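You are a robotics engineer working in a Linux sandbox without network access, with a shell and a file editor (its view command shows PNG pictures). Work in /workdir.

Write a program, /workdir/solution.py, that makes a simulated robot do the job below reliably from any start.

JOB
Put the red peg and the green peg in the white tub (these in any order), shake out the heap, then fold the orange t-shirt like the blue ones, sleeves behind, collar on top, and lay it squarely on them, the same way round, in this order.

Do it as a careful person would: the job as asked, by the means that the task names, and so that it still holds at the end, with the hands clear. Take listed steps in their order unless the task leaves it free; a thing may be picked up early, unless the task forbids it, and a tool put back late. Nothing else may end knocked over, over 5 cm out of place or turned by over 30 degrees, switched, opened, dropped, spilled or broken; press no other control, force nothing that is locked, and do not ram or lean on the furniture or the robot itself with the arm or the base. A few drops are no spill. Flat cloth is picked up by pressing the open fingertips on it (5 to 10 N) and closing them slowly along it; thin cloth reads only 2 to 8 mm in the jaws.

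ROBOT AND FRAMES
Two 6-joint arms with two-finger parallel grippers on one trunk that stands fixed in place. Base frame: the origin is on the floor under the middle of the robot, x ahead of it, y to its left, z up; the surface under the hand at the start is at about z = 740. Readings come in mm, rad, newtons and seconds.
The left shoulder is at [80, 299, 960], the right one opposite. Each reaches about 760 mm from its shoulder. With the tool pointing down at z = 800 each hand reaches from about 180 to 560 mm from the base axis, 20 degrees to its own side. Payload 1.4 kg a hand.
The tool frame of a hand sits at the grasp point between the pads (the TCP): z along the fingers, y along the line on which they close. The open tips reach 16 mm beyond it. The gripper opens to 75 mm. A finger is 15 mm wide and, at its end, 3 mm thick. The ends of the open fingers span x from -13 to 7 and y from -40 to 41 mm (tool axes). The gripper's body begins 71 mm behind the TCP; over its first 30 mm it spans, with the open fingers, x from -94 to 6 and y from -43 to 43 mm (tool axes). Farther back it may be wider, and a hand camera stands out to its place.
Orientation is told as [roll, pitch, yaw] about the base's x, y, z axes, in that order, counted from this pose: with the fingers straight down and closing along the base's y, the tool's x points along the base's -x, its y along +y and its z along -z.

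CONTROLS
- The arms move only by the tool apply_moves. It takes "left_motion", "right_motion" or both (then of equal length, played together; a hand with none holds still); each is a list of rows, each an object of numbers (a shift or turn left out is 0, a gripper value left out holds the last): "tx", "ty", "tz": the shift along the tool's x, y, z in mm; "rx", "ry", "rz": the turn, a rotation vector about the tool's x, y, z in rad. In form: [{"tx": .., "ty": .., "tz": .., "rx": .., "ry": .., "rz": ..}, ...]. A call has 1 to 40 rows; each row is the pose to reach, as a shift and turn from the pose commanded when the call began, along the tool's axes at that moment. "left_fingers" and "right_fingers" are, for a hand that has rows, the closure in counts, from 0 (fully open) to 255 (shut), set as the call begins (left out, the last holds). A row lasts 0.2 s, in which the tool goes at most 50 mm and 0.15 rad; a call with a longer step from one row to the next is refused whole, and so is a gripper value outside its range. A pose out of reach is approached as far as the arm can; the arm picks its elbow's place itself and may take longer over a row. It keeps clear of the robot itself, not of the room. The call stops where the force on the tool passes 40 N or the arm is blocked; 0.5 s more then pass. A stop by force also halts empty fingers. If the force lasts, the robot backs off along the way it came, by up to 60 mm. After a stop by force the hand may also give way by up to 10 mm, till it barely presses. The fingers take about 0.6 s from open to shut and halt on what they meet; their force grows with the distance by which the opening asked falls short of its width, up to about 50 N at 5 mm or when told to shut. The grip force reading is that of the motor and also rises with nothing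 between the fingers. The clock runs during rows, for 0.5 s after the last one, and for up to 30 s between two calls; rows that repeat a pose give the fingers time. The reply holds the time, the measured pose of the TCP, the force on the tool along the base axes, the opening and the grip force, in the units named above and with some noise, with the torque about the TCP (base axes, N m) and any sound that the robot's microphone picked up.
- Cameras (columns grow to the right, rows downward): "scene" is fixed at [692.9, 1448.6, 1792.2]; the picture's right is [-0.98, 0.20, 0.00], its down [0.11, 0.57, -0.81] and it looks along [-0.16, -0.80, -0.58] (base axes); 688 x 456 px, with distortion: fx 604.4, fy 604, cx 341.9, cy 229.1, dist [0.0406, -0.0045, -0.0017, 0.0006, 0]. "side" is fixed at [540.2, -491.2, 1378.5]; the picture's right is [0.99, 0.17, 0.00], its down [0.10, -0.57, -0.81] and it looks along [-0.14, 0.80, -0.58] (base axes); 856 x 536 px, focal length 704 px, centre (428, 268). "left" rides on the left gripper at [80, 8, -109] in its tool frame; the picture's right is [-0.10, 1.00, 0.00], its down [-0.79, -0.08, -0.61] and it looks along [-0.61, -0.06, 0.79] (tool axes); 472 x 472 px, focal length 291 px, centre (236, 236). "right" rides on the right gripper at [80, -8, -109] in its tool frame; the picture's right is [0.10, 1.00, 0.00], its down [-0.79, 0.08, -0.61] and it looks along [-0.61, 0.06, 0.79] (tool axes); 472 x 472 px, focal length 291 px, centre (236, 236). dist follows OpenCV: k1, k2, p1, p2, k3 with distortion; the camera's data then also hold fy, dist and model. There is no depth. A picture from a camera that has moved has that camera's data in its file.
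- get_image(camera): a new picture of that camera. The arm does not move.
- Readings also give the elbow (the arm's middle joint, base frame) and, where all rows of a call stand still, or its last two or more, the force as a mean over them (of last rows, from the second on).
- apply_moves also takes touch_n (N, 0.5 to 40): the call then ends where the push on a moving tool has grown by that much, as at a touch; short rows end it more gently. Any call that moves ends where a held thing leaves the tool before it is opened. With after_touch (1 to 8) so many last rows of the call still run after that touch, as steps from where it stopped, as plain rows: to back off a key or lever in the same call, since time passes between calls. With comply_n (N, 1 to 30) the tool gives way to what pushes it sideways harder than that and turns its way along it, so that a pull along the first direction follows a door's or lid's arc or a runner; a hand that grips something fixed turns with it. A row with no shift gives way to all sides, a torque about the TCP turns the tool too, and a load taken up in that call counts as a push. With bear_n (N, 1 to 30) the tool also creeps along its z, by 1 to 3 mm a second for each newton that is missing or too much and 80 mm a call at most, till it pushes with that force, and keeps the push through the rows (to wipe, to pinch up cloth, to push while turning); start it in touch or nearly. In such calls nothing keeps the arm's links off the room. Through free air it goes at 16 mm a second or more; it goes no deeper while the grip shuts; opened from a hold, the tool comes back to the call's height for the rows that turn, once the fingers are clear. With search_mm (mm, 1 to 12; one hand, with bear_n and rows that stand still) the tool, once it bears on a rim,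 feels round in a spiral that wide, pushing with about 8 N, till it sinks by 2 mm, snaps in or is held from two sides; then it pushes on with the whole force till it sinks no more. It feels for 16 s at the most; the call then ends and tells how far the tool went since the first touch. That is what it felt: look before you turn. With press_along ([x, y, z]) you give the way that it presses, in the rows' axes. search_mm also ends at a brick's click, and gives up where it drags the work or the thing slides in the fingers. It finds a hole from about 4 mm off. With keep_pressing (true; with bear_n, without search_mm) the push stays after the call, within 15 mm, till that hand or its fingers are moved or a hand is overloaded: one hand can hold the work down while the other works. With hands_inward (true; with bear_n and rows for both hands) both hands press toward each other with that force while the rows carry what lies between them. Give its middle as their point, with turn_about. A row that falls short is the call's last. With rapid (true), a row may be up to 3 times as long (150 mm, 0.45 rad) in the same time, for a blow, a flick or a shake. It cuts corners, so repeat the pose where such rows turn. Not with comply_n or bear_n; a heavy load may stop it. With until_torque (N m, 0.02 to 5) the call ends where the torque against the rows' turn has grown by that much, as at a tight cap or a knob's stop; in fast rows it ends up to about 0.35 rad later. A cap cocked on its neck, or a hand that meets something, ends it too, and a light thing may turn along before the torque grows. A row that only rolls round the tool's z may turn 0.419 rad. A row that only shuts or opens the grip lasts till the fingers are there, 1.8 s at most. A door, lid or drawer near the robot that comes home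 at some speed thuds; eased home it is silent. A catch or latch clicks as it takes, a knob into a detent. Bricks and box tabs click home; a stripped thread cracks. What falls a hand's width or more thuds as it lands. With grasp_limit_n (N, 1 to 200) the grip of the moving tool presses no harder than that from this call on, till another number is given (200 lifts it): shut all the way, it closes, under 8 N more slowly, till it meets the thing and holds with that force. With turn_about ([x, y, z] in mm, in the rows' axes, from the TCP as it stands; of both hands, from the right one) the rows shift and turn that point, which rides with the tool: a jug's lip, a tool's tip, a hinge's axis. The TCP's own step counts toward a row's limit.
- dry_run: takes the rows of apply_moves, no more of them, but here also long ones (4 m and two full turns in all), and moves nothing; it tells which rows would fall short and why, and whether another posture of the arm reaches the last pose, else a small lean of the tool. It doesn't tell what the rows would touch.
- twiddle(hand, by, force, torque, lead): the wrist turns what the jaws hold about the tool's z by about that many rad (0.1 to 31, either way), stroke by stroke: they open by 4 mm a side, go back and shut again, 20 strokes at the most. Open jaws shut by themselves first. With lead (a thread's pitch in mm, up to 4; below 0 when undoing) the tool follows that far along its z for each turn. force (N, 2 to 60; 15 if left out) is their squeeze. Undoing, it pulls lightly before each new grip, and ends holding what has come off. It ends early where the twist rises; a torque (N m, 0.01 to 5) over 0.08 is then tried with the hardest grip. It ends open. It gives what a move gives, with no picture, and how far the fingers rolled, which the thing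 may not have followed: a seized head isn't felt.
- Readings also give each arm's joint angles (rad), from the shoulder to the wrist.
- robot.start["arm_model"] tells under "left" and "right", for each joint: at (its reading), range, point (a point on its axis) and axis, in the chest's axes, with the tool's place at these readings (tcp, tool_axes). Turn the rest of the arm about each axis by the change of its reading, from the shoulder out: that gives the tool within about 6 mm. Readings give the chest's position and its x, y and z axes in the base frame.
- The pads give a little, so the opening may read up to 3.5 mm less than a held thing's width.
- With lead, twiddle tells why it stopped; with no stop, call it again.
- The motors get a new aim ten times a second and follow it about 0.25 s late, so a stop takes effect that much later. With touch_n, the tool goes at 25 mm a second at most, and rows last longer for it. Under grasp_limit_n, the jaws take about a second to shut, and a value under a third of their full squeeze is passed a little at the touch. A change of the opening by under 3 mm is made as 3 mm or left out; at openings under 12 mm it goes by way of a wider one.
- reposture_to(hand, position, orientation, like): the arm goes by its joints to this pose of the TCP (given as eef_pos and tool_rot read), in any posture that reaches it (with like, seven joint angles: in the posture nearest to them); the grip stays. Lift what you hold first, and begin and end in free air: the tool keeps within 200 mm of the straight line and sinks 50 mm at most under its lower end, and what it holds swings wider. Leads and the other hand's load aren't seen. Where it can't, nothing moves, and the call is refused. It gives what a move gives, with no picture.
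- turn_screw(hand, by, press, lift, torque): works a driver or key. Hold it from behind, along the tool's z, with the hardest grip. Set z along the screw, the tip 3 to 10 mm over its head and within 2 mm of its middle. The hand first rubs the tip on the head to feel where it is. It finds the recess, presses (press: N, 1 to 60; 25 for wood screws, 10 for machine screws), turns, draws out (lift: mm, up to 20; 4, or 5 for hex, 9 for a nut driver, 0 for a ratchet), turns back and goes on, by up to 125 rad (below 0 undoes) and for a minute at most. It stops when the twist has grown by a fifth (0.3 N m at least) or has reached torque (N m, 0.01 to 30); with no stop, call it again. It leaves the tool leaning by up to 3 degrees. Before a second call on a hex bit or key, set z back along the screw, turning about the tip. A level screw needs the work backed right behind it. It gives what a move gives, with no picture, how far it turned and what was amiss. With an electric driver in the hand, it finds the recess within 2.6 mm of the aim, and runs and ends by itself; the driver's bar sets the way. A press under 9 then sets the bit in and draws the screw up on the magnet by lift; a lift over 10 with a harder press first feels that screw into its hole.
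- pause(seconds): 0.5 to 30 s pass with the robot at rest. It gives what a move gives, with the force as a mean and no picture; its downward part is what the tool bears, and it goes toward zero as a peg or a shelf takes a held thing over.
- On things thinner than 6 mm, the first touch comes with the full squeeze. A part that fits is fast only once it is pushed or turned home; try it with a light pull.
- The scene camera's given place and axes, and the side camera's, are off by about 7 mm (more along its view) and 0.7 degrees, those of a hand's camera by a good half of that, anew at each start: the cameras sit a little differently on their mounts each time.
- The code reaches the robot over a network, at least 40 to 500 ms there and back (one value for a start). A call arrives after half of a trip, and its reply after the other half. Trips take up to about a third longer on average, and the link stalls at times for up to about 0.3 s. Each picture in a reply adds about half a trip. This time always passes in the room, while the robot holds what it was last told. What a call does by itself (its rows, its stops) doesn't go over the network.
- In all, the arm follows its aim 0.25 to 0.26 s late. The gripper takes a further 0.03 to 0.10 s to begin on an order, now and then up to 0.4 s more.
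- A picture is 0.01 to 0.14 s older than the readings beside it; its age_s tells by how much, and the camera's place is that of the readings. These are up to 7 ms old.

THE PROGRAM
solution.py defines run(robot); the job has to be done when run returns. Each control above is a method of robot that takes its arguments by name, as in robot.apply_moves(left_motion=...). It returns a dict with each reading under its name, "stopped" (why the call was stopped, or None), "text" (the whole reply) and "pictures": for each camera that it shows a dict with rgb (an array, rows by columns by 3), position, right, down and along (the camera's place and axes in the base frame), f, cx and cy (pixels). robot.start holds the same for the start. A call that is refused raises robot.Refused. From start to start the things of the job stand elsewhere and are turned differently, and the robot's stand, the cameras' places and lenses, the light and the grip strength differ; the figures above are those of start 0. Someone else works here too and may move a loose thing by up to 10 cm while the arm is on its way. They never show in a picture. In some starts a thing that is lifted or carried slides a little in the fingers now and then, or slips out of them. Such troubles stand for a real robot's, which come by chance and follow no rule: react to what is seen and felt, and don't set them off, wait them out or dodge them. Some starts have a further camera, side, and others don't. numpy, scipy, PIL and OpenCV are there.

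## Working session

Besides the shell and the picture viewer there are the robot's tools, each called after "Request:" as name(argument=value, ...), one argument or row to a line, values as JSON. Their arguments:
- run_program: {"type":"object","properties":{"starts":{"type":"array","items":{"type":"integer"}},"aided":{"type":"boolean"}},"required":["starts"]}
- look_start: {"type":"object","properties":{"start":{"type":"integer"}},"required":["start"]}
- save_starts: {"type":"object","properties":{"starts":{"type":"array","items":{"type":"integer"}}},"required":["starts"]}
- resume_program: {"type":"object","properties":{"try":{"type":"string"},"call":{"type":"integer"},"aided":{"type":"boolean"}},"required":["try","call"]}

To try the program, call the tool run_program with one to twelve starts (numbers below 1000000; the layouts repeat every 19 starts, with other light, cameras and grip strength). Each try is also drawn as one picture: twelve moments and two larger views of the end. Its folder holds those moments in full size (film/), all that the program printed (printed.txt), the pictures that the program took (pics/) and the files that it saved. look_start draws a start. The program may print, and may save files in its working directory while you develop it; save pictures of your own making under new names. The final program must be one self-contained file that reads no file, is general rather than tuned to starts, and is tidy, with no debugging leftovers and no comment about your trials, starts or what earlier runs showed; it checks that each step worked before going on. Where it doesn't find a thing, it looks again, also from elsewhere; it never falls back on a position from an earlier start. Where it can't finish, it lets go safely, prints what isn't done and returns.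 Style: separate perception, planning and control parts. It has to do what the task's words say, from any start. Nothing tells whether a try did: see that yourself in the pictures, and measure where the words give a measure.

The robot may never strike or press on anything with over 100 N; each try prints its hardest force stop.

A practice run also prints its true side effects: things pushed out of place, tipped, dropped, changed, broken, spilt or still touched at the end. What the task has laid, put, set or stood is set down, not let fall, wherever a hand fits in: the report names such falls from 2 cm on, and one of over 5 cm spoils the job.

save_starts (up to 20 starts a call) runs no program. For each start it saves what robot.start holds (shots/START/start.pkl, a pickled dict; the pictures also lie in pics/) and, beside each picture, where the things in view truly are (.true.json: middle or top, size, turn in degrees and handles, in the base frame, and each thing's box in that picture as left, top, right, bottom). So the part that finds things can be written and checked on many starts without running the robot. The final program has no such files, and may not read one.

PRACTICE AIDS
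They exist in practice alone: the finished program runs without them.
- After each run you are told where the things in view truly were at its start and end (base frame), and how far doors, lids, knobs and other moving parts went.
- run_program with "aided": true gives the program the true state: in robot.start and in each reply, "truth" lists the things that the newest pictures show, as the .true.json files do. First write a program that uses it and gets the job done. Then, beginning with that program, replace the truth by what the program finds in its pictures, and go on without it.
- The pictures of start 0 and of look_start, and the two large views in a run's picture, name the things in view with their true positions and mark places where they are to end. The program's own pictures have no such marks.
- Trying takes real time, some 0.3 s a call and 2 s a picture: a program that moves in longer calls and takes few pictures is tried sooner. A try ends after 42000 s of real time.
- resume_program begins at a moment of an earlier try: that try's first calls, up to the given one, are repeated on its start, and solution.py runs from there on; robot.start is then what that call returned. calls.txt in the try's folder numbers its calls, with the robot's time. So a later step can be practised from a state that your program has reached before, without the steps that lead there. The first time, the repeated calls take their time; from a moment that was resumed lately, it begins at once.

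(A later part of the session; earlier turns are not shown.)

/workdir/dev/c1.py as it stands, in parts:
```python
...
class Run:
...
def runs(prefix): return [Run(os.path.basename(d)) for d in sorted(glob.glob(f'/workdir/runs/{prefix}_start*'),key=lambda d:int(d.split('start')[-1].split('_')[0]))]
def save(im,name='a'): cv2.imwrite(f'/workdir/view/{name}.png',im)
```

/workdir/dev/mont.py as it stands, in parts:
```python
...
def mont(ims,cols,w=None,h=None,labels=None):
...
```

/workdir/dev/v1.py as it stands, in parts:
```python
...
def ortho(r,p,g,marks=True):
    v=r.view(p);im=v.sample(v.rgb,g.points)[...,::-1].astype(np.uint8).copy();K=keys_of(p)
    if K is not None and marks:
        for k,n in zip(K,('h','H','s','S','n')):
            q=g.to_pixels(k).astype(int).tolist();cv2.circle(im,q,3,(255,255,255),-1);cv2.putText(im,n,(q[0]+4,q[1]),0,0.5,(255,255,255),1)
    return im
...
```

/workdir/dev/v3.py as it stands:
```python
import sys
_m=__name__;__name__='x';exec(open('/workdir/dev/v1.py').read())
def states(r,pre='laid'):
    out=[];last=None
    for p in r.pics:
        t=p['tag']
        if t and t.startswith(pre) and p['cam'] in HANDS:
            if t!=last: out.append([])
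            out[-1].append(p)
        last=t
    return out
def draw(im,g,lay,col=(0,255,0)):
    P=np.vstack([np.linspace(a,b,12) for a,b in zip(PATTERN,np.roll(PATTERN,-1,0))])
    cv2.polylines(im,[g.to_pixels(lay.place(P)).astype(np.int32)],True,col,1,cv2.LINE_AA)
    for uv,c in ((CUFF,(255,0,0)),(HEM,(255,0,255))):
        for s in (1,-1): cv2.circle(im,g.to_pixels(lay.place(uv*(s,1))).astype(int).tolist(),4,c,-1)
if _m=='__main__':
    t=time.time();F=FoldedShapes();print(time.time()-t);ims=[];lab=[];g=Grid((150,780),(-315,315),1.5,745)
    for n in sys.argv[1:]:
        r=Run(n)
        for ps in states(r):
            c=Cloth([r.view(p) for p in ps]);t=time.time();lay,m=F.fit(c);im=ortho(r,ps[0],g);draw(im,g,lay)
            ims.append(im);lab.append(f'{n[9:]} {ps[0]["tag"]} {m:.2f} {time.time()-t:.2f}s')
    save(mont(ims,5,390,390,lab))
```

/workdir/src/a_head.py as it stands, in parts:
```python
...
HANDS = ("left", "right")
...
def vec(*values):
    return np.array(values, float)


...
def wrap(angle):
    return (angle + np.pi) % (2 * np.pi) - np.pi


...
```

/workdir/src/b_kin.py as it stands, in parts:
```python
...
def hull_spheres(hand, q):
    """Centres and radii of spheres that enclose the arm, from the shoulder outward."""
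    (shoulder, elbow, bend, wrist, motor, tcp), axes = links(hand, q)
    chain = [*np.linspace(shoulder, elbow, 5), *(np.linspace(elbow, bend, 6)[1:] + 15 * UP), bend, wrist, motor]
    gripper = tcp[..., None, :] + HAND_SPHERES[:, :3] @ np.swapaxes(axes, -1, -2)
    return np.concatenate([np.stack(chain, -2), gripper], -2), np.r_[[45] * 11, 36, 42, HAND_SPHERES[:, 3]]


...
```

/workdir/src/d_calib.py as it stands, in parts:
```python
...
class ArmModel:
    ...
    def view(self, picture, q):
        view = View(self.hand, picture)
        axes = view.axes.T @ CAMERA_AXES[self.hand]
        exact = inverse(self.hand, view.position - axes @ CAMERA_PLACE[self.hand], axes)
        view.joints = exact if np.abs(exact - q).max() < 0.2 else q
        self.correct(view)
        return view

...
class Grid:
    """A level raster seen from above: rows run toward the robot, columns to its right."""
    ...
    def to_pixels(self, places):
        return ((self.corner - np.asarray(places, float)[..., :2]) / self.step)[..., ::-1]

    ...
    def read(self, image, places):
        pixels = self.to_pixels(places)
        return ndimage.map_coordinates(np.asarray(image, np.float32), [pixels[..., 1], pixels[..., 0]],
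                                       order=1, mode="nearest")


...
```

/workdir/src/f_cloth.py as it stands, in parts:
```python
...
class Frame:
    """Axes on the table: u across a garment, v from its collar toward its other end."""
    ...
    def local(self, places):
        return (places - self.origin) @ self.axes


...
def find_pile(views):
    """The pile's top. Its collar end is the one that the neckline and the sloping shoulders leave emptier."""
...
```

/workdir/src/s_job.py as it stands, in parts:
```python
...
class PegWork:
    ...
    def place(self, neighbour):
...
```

View /workdir/view/a.png

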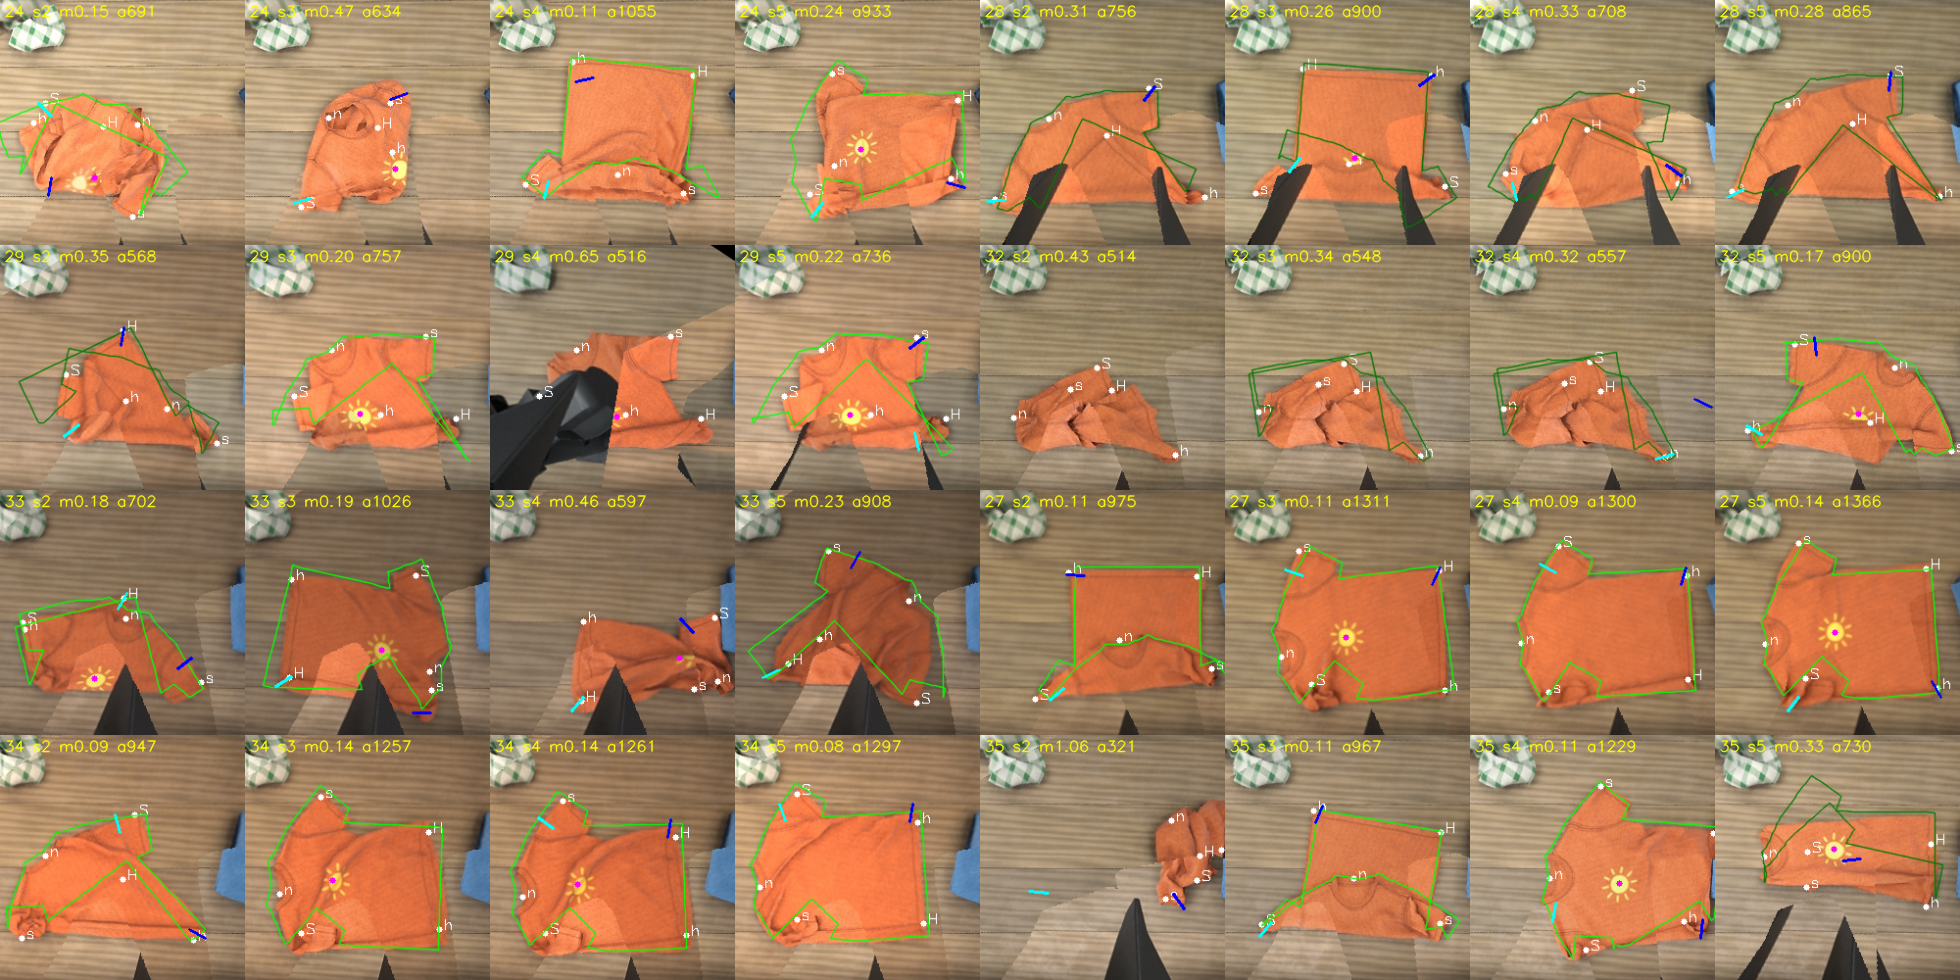

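```bash
cd /workdir; cat > dev/t38.py <<'E'
exec(open('/workdir/dev/c1.py').read())
def gp(ql,qr):
    (a,ra),(b,_)=hull_spheres('left',ql),hull_spheres('right',qr);d=np.linalg.norm(a[:,None]-b,axis=2)-ra[:,None]-ra
    return round(d.min()),tuple(map(int,np.unravel_index(d.argmin(),d.shape)))
if __name__=='__main__':
  r=Run('009_start29')
  for i in range(76,87):
    name,kw,res,t,cpu=r.calls[i]
    if 'left_joint angles' in res:
        q=[np.delete(res[h+'_joint angles'],2) for h in HANDS]
        print(i,name,[len(kw.get(h+'_motion',[])) for h in HANDS],q[0],q[1],gp(*q),gp(*[q[k]+r.models[h].offsets for k,h in enumerate(HANDS)]),vec(*res['left_eef_pos']).round(),vec(*res['right_eef_pos']).round(),res['left_force'],res['right_force'])
  low=[]
  for r in runs('009')+runs('008')+runs('007')+runs('012')+runs('015'):
    for name,kw,res,t,cpu in r.calls:
        if name=='apply_moves' and 'left_joint angles' in res:
            g=gp(*[np.delete(res[h+'_joint angles'],2) for h in HANDS])
            if g[0]<25 or 'other arm' in res['text']: low.append((r.name[:3]+r.name[9:],g,'other arm' in res['text']))
  print(low)
E
python3 dev/t38.py
```

```text
77 apply_moves [19, 19] [ 1.12  0.94  1.07  0.85  1.58 -0.15] [ 0.37  0.87  1.07  0.99  1.18 -1.2 ] (11, (9, 4)) (13, (9, 4)) [ 285. -153.  823.] [526. -93. 859.] [-2.0, 2.3, -1.3] [-9.0, -2.7, 0.1]
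78 apply_moves [5, 5] [ 1.12  0.94  1.06  0.86  1.58 -0.15] [ 0.36  0.85  0.94  1.06  1.16 -1.2 ] (13, (9, 4)) (15, (9, 4)) [ 284. -152.  825.] [541. -88. 900.] [-0.3, 0.7, -0.7] [5.2, 1.8, -1.4]
79 apply_moves [13, 13] [ 1.12  0.93  1.05  0.9   1.57 -0.14] [ 0.35  0.85  0.89  1.1   1.15 -1.22] (13, (9, 4)) (15, (9, 4)) [ 282. -148.  831.] [544. -90. 917.] [0.3, 1.4, -3.1] [-2.5, -1.4, -2.4]
80 reposture_to [0, 0] [ 1.04  0.57  1.36  0.97  1.62 -0.55] [ 0.36  0.84  0.9   1.09  1.15 -1.21] (9, (12, 5)) (15, (12, 5)) [303. -58. 910.] [544. -88. 917.] [-3.3, 5.5, -1.9] [-1.9, -1.1, -0.6]
81 reposture_to [0, 0] [ 1.05  0.57  1.36  0.97  1.62 -0.55] [ 0.8  -0.45  1.47  1.41  1.9  -1.9 ] (79, (9, 13)) (84, (9, 19)) [303. -59. 910.] [ 292. -195. 1219.] [-0.8, 4.8, -2.1] [1.0, 0.0, 3.9]
84 apply_moves [18, 18] [0.84 1.08 1.06 0.82 1.29 0.29] [ 0.61  0.14  1.24  1.25  1.72 -1.27] (52, (9, 14)) (65, (9, 14)) [ 346. -104.  768.] [ 416. -130. 1115.] [3.0, -3.7, 0.3] [-2.9, -1.6, 1.7]
85 apply_moves [15, 15] [ 0.79 -0.42  1.45  1.42  1.89 -1.92] [ 0.8  -0.44  1.49  1.4   1.9  -1.9 ] (242, (12, 12)) (243, (12, 12)) [ 295.  192. 1220.] [ 295. -192. 1214.] [-0.2, -1.4, 4.2] [1.0, -0.8, 4.3]
86 reposture_to [0, 0] [ 0.8  -0.44  1.48  1.41  1.9  -1.91] [ 0.8  -0.44  1.49  1.4   1.9  -1.9 ] (243, (12, 12)) (244, (12, 12)) [ 293.  195. 1216.] [ 295. -192. 1214.] [1.7, 0.4, 4.7] [1.5, 0.7, 2.7]
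[('00924', (10, (5, 9)), False), ('00924', (9, (5, 9)), False), ('00929', (11, (9, 4)), True), ('00929', (13, (9, 4)), True), ('00929', (13, (9, 4)), True), ('00929', (16, (9, 3)), False), ('00929', (16, (9, 3)), False), ('00930', (17, (19, 24)), False), ('00930', (18, (19, 24)), False), ('00932', (17, (12, 24)), False), ('00932', (19, (12, 24)), False), ('00933', (13, (24, 12)), False), ('00933', (10, (24, 12)), False), ('00812', (10, (12, 12)), False), ('00812', (8, (6, 9)), False), ('00812', (10, (6, 9)), False), ('00813', (19, (6, 9)), False), ('00813', (21, (6, 9)), False), ('00813', (4, (5, 9)), False), ('00813', (9, (6, 9)), False), ('00814', (24, (12, 10)), False), ('00814', (23, (12, 9)), False), ('00814', (9, (12, 24)), False), ('00814', (5, (12, 24)), False), ('00814', (7, (24, 18)), False), ('00815', (10, (9, 12)), False), ('00815', (17, (24, 24)), False), ('00815', (18, (24, 24)), False), ('00815', (22, (24, 24)), False), ('00816', (22, (9, 3)), False), ('00816', (23, (9, 3)), False), ('00817', (9, (7, 9)), False), ('00817', (9, (7, 9)), False), ('00817', (21, (9, 6)), False), ('00818', (4, (12, 24)), True), ('00820', (19, (12, 24)), False), ('00820', (17, (24, 24)), False), ('00820', (17, (12, 24)), False), ('00820', (7, (18, 24)), False), ('00822', (12, (3, 9)), False), ('00822', (14, (3, 9)), False), ('00822', (17, (19, 12)), False), ('00822', (24, (19, 12)), False), ('00822', (17, (12, 12)), False), ('00823', (16, (12, 12)), False), ('00823', (14, (15, 20)), False), ('00823', (16, (15, 20)), False), ('00823', (6, (17, 20)), False), ('0076', (24, (12, 20)), False), ('0076', (23, (12, 20)), False), ('01231', (14, (17, 24)), False), ('01231', (14, (24, 23)), False), ('01231', (13, (16, 24)), False), ('01531', (17, (24, 23)), False), ('01531', (15, (24, 23)),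 False), ('01531', (19, (16, 24)), False), ('01531', (7, (24, 24)), False)]
```

```bash
cd /workdir; cat dev/v1.py | head -8; cat > dev/t39.py <<'E'
__name__='x';exec(open('/workdir/dev/v4.py').read())
ims=[];lab=[]
for r in runs('009'):
    p=[p for p in r.pics if p['tag']=='pile'][-1];b=find_pile([r.view(p)]);m=b.middle;g=Grid((m[0]-160,m[0]+160),(m[1]-160,m[1]+160),0.7,776);im=ortho(r,p,g,False)
    rect=np.array([(1,1),(1,-1),(-1,-1),(-1,1)])/2
    cv2.polylines(im,[g.to_pixels(b.place(rect*b.size)).astype(np.int32)],1,(0,255,0),1,cv2.LINE_AA)
    T=sorted([t for t in p['truth'] if 'blue' in t['name']],key=lambda t:-t['centre'][2])
    for t,c in zip(T,((0,0,255),(0,255,255))):
        cv2.polylines(im,[g.to_pixels(Frame(vec(*t['centre'][:2]),np.radians(t['yaw'])).place(rect*t['size'][:2])).astype(np.int32)],1,c,1,cv2.LINE_AA)
    print(r.name,len(T),[b.local(vec(*t['centre'][:2])).round() for t in T],T[0]['size'],b.size.round(),round(T[0]['yaw']+90-np.degrees(wrap(b.collar_heading))),T[0]['foot_top_z'],r.view(p).position.round())
    ims.append(im);lab.append(r.name)
save(mont(ims[:4],4,457,457,lab))
E
python3 dev/t39.py
```

```text
exec(open('/workdir/dev/c1.py').read())
def keys_of(p):
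    t=[t for t in (p.get('truth') or []) if 'orange' in t['name']]
    return np.array(t[0]['own_corners']+[t[0]['neck']]) if t else None
def ortho(r,p,g,marks=True):
    v=r.view(p);im=v.sample(v.rgb,g.points)[...,::-1].astype(np.uint8).copy();K=keys_of(p)
    if K is not None and marks:
        for k,n in zip(K,('h','H','s','S','n')):
009_start24 3 [array([  1., -10.]), array([ -9., -18.]), array([ 670., -327.])] [189.0, 229.0, 21.0] [172. 210.] 0 [761.0, 782.0] [ 226. -336. 1162.]
009_start25 3 [array([  5., -12.]), array([  0., -26.]), array([724., -85.])] [189.0, 229.0, 21.0] [173. 214.] -1 [761.0, 782.0] [ 151. -315. 1128.]
009_start26 2 [array([ 1., -9.]), array([ -9., -20.])] [189.0, 229.0, 21.0] [177. 213.] 2 [761.0, 782.0] [ 224. -320. 1169.]
009_start27 2 [array([  1., -11.]), array([ -0., -25.])] [189.0, 229.0, 21.0] [172. 211.] 0 [761.0, 782.0] [ 208. -332. 1163.]
009_start28 2 [array([  1., -12.]), array([ -3., -25.])] [189.0, 229.0, 21.0] [173. 213.] 0 [761.0, 782.0] [ 203. -320. 1165.]
009_start29 2 [array([  4., -18.]), array([ -7., -28.])] [189.0, 229.0, 21.0] [175. 214.] 1 [761.0, 782.0] [ 202. -325. 1159.]
009_start30 2 [array([  2., -11.]), array([ -1., -24.])] [189.0, 229.0, 21.0] [174. 212.] 0 [761.0, 782.0] [ 230. -346. 1167.]
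009_start31 3 [array([  1., -11.]), array([-13., -21.]), array([743., 138.])] [189.0, 229.0, 21.0] [173. 211.] 0 [761.0, 782.0] [ 221. -343. 1160.]
009_start32 2 [array([ -2., -11.]), array([ -6., -23.])] [189.0, 229.0, 21.0] [172. 211.] 0 [761.0, 782.0] [ 221. -334. 1167.]
009_start33 3 [array([  5., -15.]), array([ -4., -26.]), array([747.,  57.])] [189.0, 229.0, 21.0] [175. 213.] 1 [761.0, 782.0] [ 199. -309. 1169.]
009_start34 2 [array([  6., -14.]), array([ -2., -24.])] [189.0, 229.0, 21.0] [178. 212.] 2 [761.0, 782.0] [ 185. -306. 1161.]
009_start35 2 [array([  2., -13.]), array([-11., -23.])] [189.0, 229.0, 21.0] [174. 212.] 0 [761.0, 782.0] [ 198. -323. 1163.]
```

View /workdir/view/a.png

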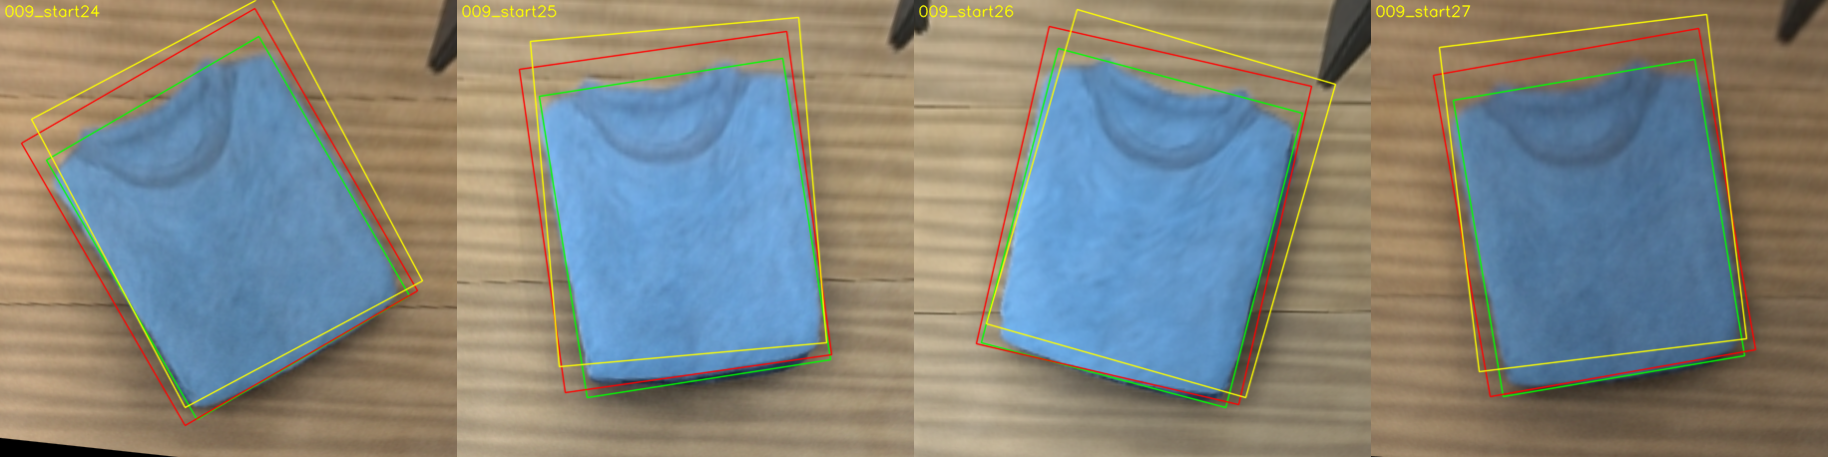

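```bash
cd /workdir && wc -l src/*.py && cat src/a_head.py src/b_kin.py src/c_view.py
```

```text
   49 src/a_head.py
   90 src/b_kin.py
  104 src/c_view.py
  282 src/d_calib.py
   48 src/e_things.py
  114 src/f_cloth.py
  128 src/g_shirt.py
  239 src/m_paths.py
  152 src/n_moves.py
  147 src/r_rig.py
  126 src/s_job.py
  181 src/t_shirt.py
 1660 total
import collections
import functools
import itertools
import re

import cv2
import numpy as np
from scipy import ndimage, optimize
from scipy.spatial.transform import Rotation

HANDS = ("left", "right")
SIDE = {"left": 1.0, "right": -1.0}
OTHER = {"left": "right", "right": "left"}
UP = np.array([0.0, 0.0, 1.0])
TOOL_DOWN = np.diag([-1.0, 1.0, -1.0])
Spot = collections.namedtuple("Spot", "middle heading")


def vec(*values):
    return np.array(values, float)


def unit(v):
    return np.asarray(v, float) / (np.linalg.norm(v) + 1e-12)


def turn(rotvec):
    return cv2.Rodrigues(np.asarray(rotvec, float))[0]


def rotvec_of(matrix):
    return Rotation.from_matrix(matrix).as_rotvec()


def wrap(angle):
    return (angle + np.pi) % (2 * np.pi) - np.pi


def heading_of(v):
    return np.arctan2(v[1], v[0])


def toward(heading):
    return vec(np.cos(heading), np.sin(heading))


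def blend(at, marks, rows):
    """Rows interpolated between those given at the marks."""
    return np.stack([np.interp(at, marks, column) for column in np.transpose(rows)], -1)


# ---------------------------------------------------------------- arm geometry (all of it takes stacks of poses)
BASE = {hand: vec(60.0, 300.0 * SIDE[hand], 960.0) for hand in HANDS}
SHOULDER_OUT, UPPER_ARM, FOREARM, FOREARM_RISE, WRIST_LINK = 20.0, 264.0, 245.0, 60.0, 74.0
WRIST_TO_TCP = vec(44.0, 0.0, 166.3)
TOOL_AHEAD = np.array([[0.0, 0.0, 1.0], [0.0, 1.0, 0.0], [-1.0, 0.0, 0.0]])
JOINT_LOW = vec(-2.58, -1.535, 0.42, -1.535, 0.035, -2.059)
JOINT_HIGH = vec(3.01, 2.059, 3.054, 1.535, 3.106, 2.059)
HAND_SPHERES = np.array([[-3, -18, 0, 16], [-3, 18, 0, 16], [-12, -26, -42, 24], [-12, 26, -42, 24],
                         [-20, -22, -85, 30], [-20, 22, -85, 30], [-68, -22, -85, 30], [-68, 22, -85, 30],
                         [-44, 0, -125, 34], [25, 0, -125, 14], [55, 0, -120, 14], [85, 0, -115, 22]], float)


def rot(axis, angles):
    matrix = np.zeros(np.shape(angles) + (3, 3))
    i, j = (axis + 1) % 3, (axis + 2) % 3
    matrix[..., axis, axis] = 1
    matrix[..., i, i] = matrix[..., j, j] = np.cos(angles)
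    matrix[..., j, i] = np.sin(angles)
    matrix[..., i, j] = -matrix[..., j, i]
    return matrix


def flat_turn(angles):
    return rot(2, angles)[..., :2, :2]


def attitude(jaw, lean=0.0, tilt=0.0):
    """Tool axes: the jaws close along a line with the heading jaw that rises by tilt; the fingers lean about it."""
    return rot(2, jaw - np.pi / 2) @ rot(0, tilt) @ rot(1, -lean) @ TOOL_DOWN


def links(hand, q):
    """The shoulder, elbow, wrist bend, wrist centre, wrist motor and TCP, and the tool's axes."""
    s = SIDE[hand]
    q = np.moveaxis(q, -1, 0)
    heading = rot(2, -s * q[0])
    fore = heading @ rot(1, q[1] + q[2] - np.pi / 2)
    last = fore @ rot(1, q[3])
    axes = last @ rot(2, s * (q[4] - np.pi / 2)) @ rot(0, -s * q[5]) @ TOOL_AHEAD
    shoulder = BASE[hand] + heading[..., 0] * SHOULDER_OUT
    elbow = shoulder + (heading @ rot(1, q[1]))[..., 2] * UPPER_ARM
    bend = elbow + fore @ vec(FOREARM, 0, FOREARM_RISE)
    wrist = bend + last[..., 0] * WRIST_LINK
    return (shoulder, elbow, bend, wrist, wrist + last[..., 2] * 70, wrist + axes @ WRIST_TO_TCP), axes


def forward(hand, q):
    points, axes = links(hand, q)
    return points[-1], axes


def inverse(hand, pos, axes):
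    """Joint angles for a tool pose; they hold NaN where the wrist lies beyond the arm's length."""
    s = SIDE[hand]
    x, y, z = np.moveaxis(pos - axes @ WRIST_TO_TCP - BASE[hand], -1, 0)
    heading = np.arctan2(y, x)
    local = rot(2, -heading) @ axes @ TOOL_AHEAD.T
    pitch = np.arctan2(-local[..., 2, 0], local[..., 0, 0])
    swing = np.arcsin(np.clip(local[..., 1, 0], -1, 1))
    roll = np.arctan2(-local[..., 1, 2], local[..., 1, 1])
    out = np.hypot(x, y) - SHOULDER_OUT - WRIST_LINK * np.cos(pitch)
    rise = z + WRIST_LINK * np.sin(pitch)
    fore = np.hypot(FOREARM, FOREARM_RISE)
    cos_bend = (out ** 2 + rise ** 2 - UPPER_ARM ** 2 - fore ** 2) / (2 * UPPER_ARM * fore)
    bend = np.arccos(np.where(np.abs(cos_bend) > 1, np.nan, cos_bend))
    shoulder = np.arctan2(out, rise) - np.arctan2(fore * np.sin(bend), UPPER_ARM + fore * cos_bend)
    elbow = bend + np.arctan2(FOREARM_RISE, FOREARM)
    return np.stack([-s * heading, shoulder, elbow, pitch - shoulder - elbow + np.pi / 2,
                     np.pi / 2 + s * swing, -s * roll], -1)


def joint_room(q):
    """How far the nearest joint is from its stop, in rad; negative out of reach."""
    return np.nan_to_num(np.minimum(q - JOINT_LOW, JOINT_HIGH - q).min(-1), nan=-1.0)


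def hull_spheres(hand, q):
    """Centres and radii of spheres that enclose the arm, from the shoulder outward."""
    (shoulder, elbow, bend, wrist, motor, tcp), axes = links(hand, q)
    chain = [*np.linspace(shoulder, elbow, 5), *(np.linspace(elbow, bend, 6)[1:] + 15 * UP), bend, wrist, motor]
    gripper = tcp[..., None, :] + HAND_SPHERES[:, :3] @ np.swapaxes(axes, -1, -2)
    return np.concatenate([np.stack(chain, -2), gripper], -2), np.r_[[45] * 11, 36, 42, HAND_SPHERES[:, 3]]


def arm_gap(q_left, q_right):
    (a, radii), (b, _) = hull_spheres("left", q_left), hull_spheres("right", q_right)
    squares = (a ** 2).sum(-1)[..., None] + (b ** 2).sum(-1)[..., None, :] - 2 * a @ np.swapaxes(b, -1, -2)
    return (np.sqrt(np.abs(squares)) - radii[:, None] - radii).min((-1, -2))


# ---------------------------------------------------------------- perception: pictures
TABLE_Z = 740.0


def disc(radius):
    return cv2.getStructuringElement(cv2.MORPH_ELLIPSE, (2 * radius + 1, 2 * radius + 1))


def grow(mask, radius):
    return cv2.dilate(mask.astype(np.uint8), disc(radius)) > 0


def shrink(mask, radius):
    return cv2.erode(mask.astype(np.uint8), disc(radius)) > 0


def blur(image, sigma):
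    return cv2.GaussianBlur(image.astype(np.float32), (0, 0), sigma)


def blobs(mask, least=1):
    """The connected parts of a mask, largest first."""
    _, labels, stats, _ = cv2.connectedComponentsWithStats(mask.astype(np.uint8))
    order = np.argsort(-stats[1:, cv2.CC_STAT_AREA])[:12] + 1
    return [labels == i for i in order if stats[i, cv2.CC_STAT_AREA] >= least]


def pixels_of(mask):
    return np.argwhere(mask)[:, ::-1].astype(float)


class View:
    """A picture with its camera. The rows of axes are the picture's right, down and along."""

    def __init__(self, camera, picture):
        self.camera = camera
        self.rgb = np.asarray(picture["rgb"], np.uint8)
        self.position = np.array(picture["position"], float)
        u, _, vt = np.linalg.svd(np.array([picture[k] for k in ("right", "down", "along")], float))
        self.axes = u @ vt
        self.focal = vec(picture["f"], picture.get("fy", picture["f"]))
        self.centre = vec(picture["cx"], picture["cy"]) - 0.5
        self.dist = None if picture.get("dist") is None else np.array(picture["dist"], float)
        self.hidden = np.zeros(self.rgb.shape[:2], bool)

    def project(self, points):
        local = (np.asarray(points) - self.position) @ self.axes.T
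        xy = local[..., :2] / np.maximum(local[..., 2:], 1e-3)
        if self.dist is not None:
            k1, k2, p1, p2, k3 = self.dist[:5]
            x, y = np.clip(xy[..., 0], -3, 3), np.clip(xy[..., 1], -3, 3)
            r2 = np.minimum(x * x + y * y, 1.5)
            gain = 1 + r2 * (k1 + r2 * (k2 + r2 * k3))
            xy = np.stack([x * gain + 2 * p1 * x * y + p2 * (r2 + 2 * x * x),
                           y * gain + p1 * (r2 + 2 * y * y) + 2 * p2 * x * y], -1)
        return np.clip(xy * self.focal + self.centre, -1e4, 1e4)

    def local_rays(self, pixels):
        xy = (np.asarray(pixels, float) - self.centre) / self.focal
        if self.dist is not None:
            xy = cv2.undistortPoints(xy.reshape(-1, 1, 2), np.eye(3), self.dist).reshape(xy.shape)
        return np.concatenate([xy, np.ones_like(xy[..., :1])], -1)

    def on_level(self, pixels, z):
        rays = self.local_rays(pixels) @ self.axes
        return self.position + rays * ((z - self.position[2]) / np.minimum(rays[..., 2:], -1e-3))

    def sample(self, image, points):
        """The values of a picture-sized array where a 2-d array of points shows."""
        uv = self.project(points).astype(np.float32)
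        return cv2.remap(image.astype(np.float32), uv[..., 0], uv[..., 1], cv2.INTER_LINEAR)

    def hide(self, centres, radii):
        """Marks as hidden what lies behind some spheres."""
        mask = self.hidden.astype(np.uint8)
        depths = (centres - self.position) @ self.axes[2]
        for pixel, radius, depth in zip(self.project(centres), radii, depths):
            if depth > 2 * radius:
                cv2.circle(mask, pixel.astype(int).tolist(), int(self.focal[0] * radius / depth), 1, -1)
        self.hidden = mask > 0

    def colours(self):
        return Colours(self.rgb)


class Colours:
    """Colour classes from log ratios of the channels. Dark and overexposed pixels are not clear."""

    def __init__(self, rgb):
        smooth = blur(rgb, 0.8)
        logs = np.log(smooth + 4)
        rg, gb = logs[..., 0] - logs[..., 1], logs[..., 1] - logs[..., 2]
        self.rg, self.gb, self.light = rg, gb, smooth.max(-1)
        lit = self.light > 28
        self.red = (rg > 0.55) & (gb < 0.42 * rg) & lit
        self.orange = (rg > np.interp(smooth[..., 1], (100, 170), (0.41, 0.28))) & (gb > 0.3 * rg) & lit
        self.yellow = (gb > 0.25 + np.maximum(rg, 0)) & (rg > -0.09) & (self.light > 60)
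        self.clear = (self.light > 25) & ~((smooth[..., 0] > 240) & (rg > 0.08))
        self.green = ndimage.binary_propagation((rg < -0.3) & (gb > 0.46) & lit, mask=(rg < -0.25) & (gb > 0.33) & lit)
        self.blue = (rg < -0.16) & (gb < -0.12) & (self.light > 15)
        self.wood = (rg > 0.05) & (rg < 0.33) & (gb > 0.11) & (gb < 0.48) & (self.light > 45)
        self.grey = (np.abs(rg) < 0.14) & (np.abs(gb) < 0.14)
```

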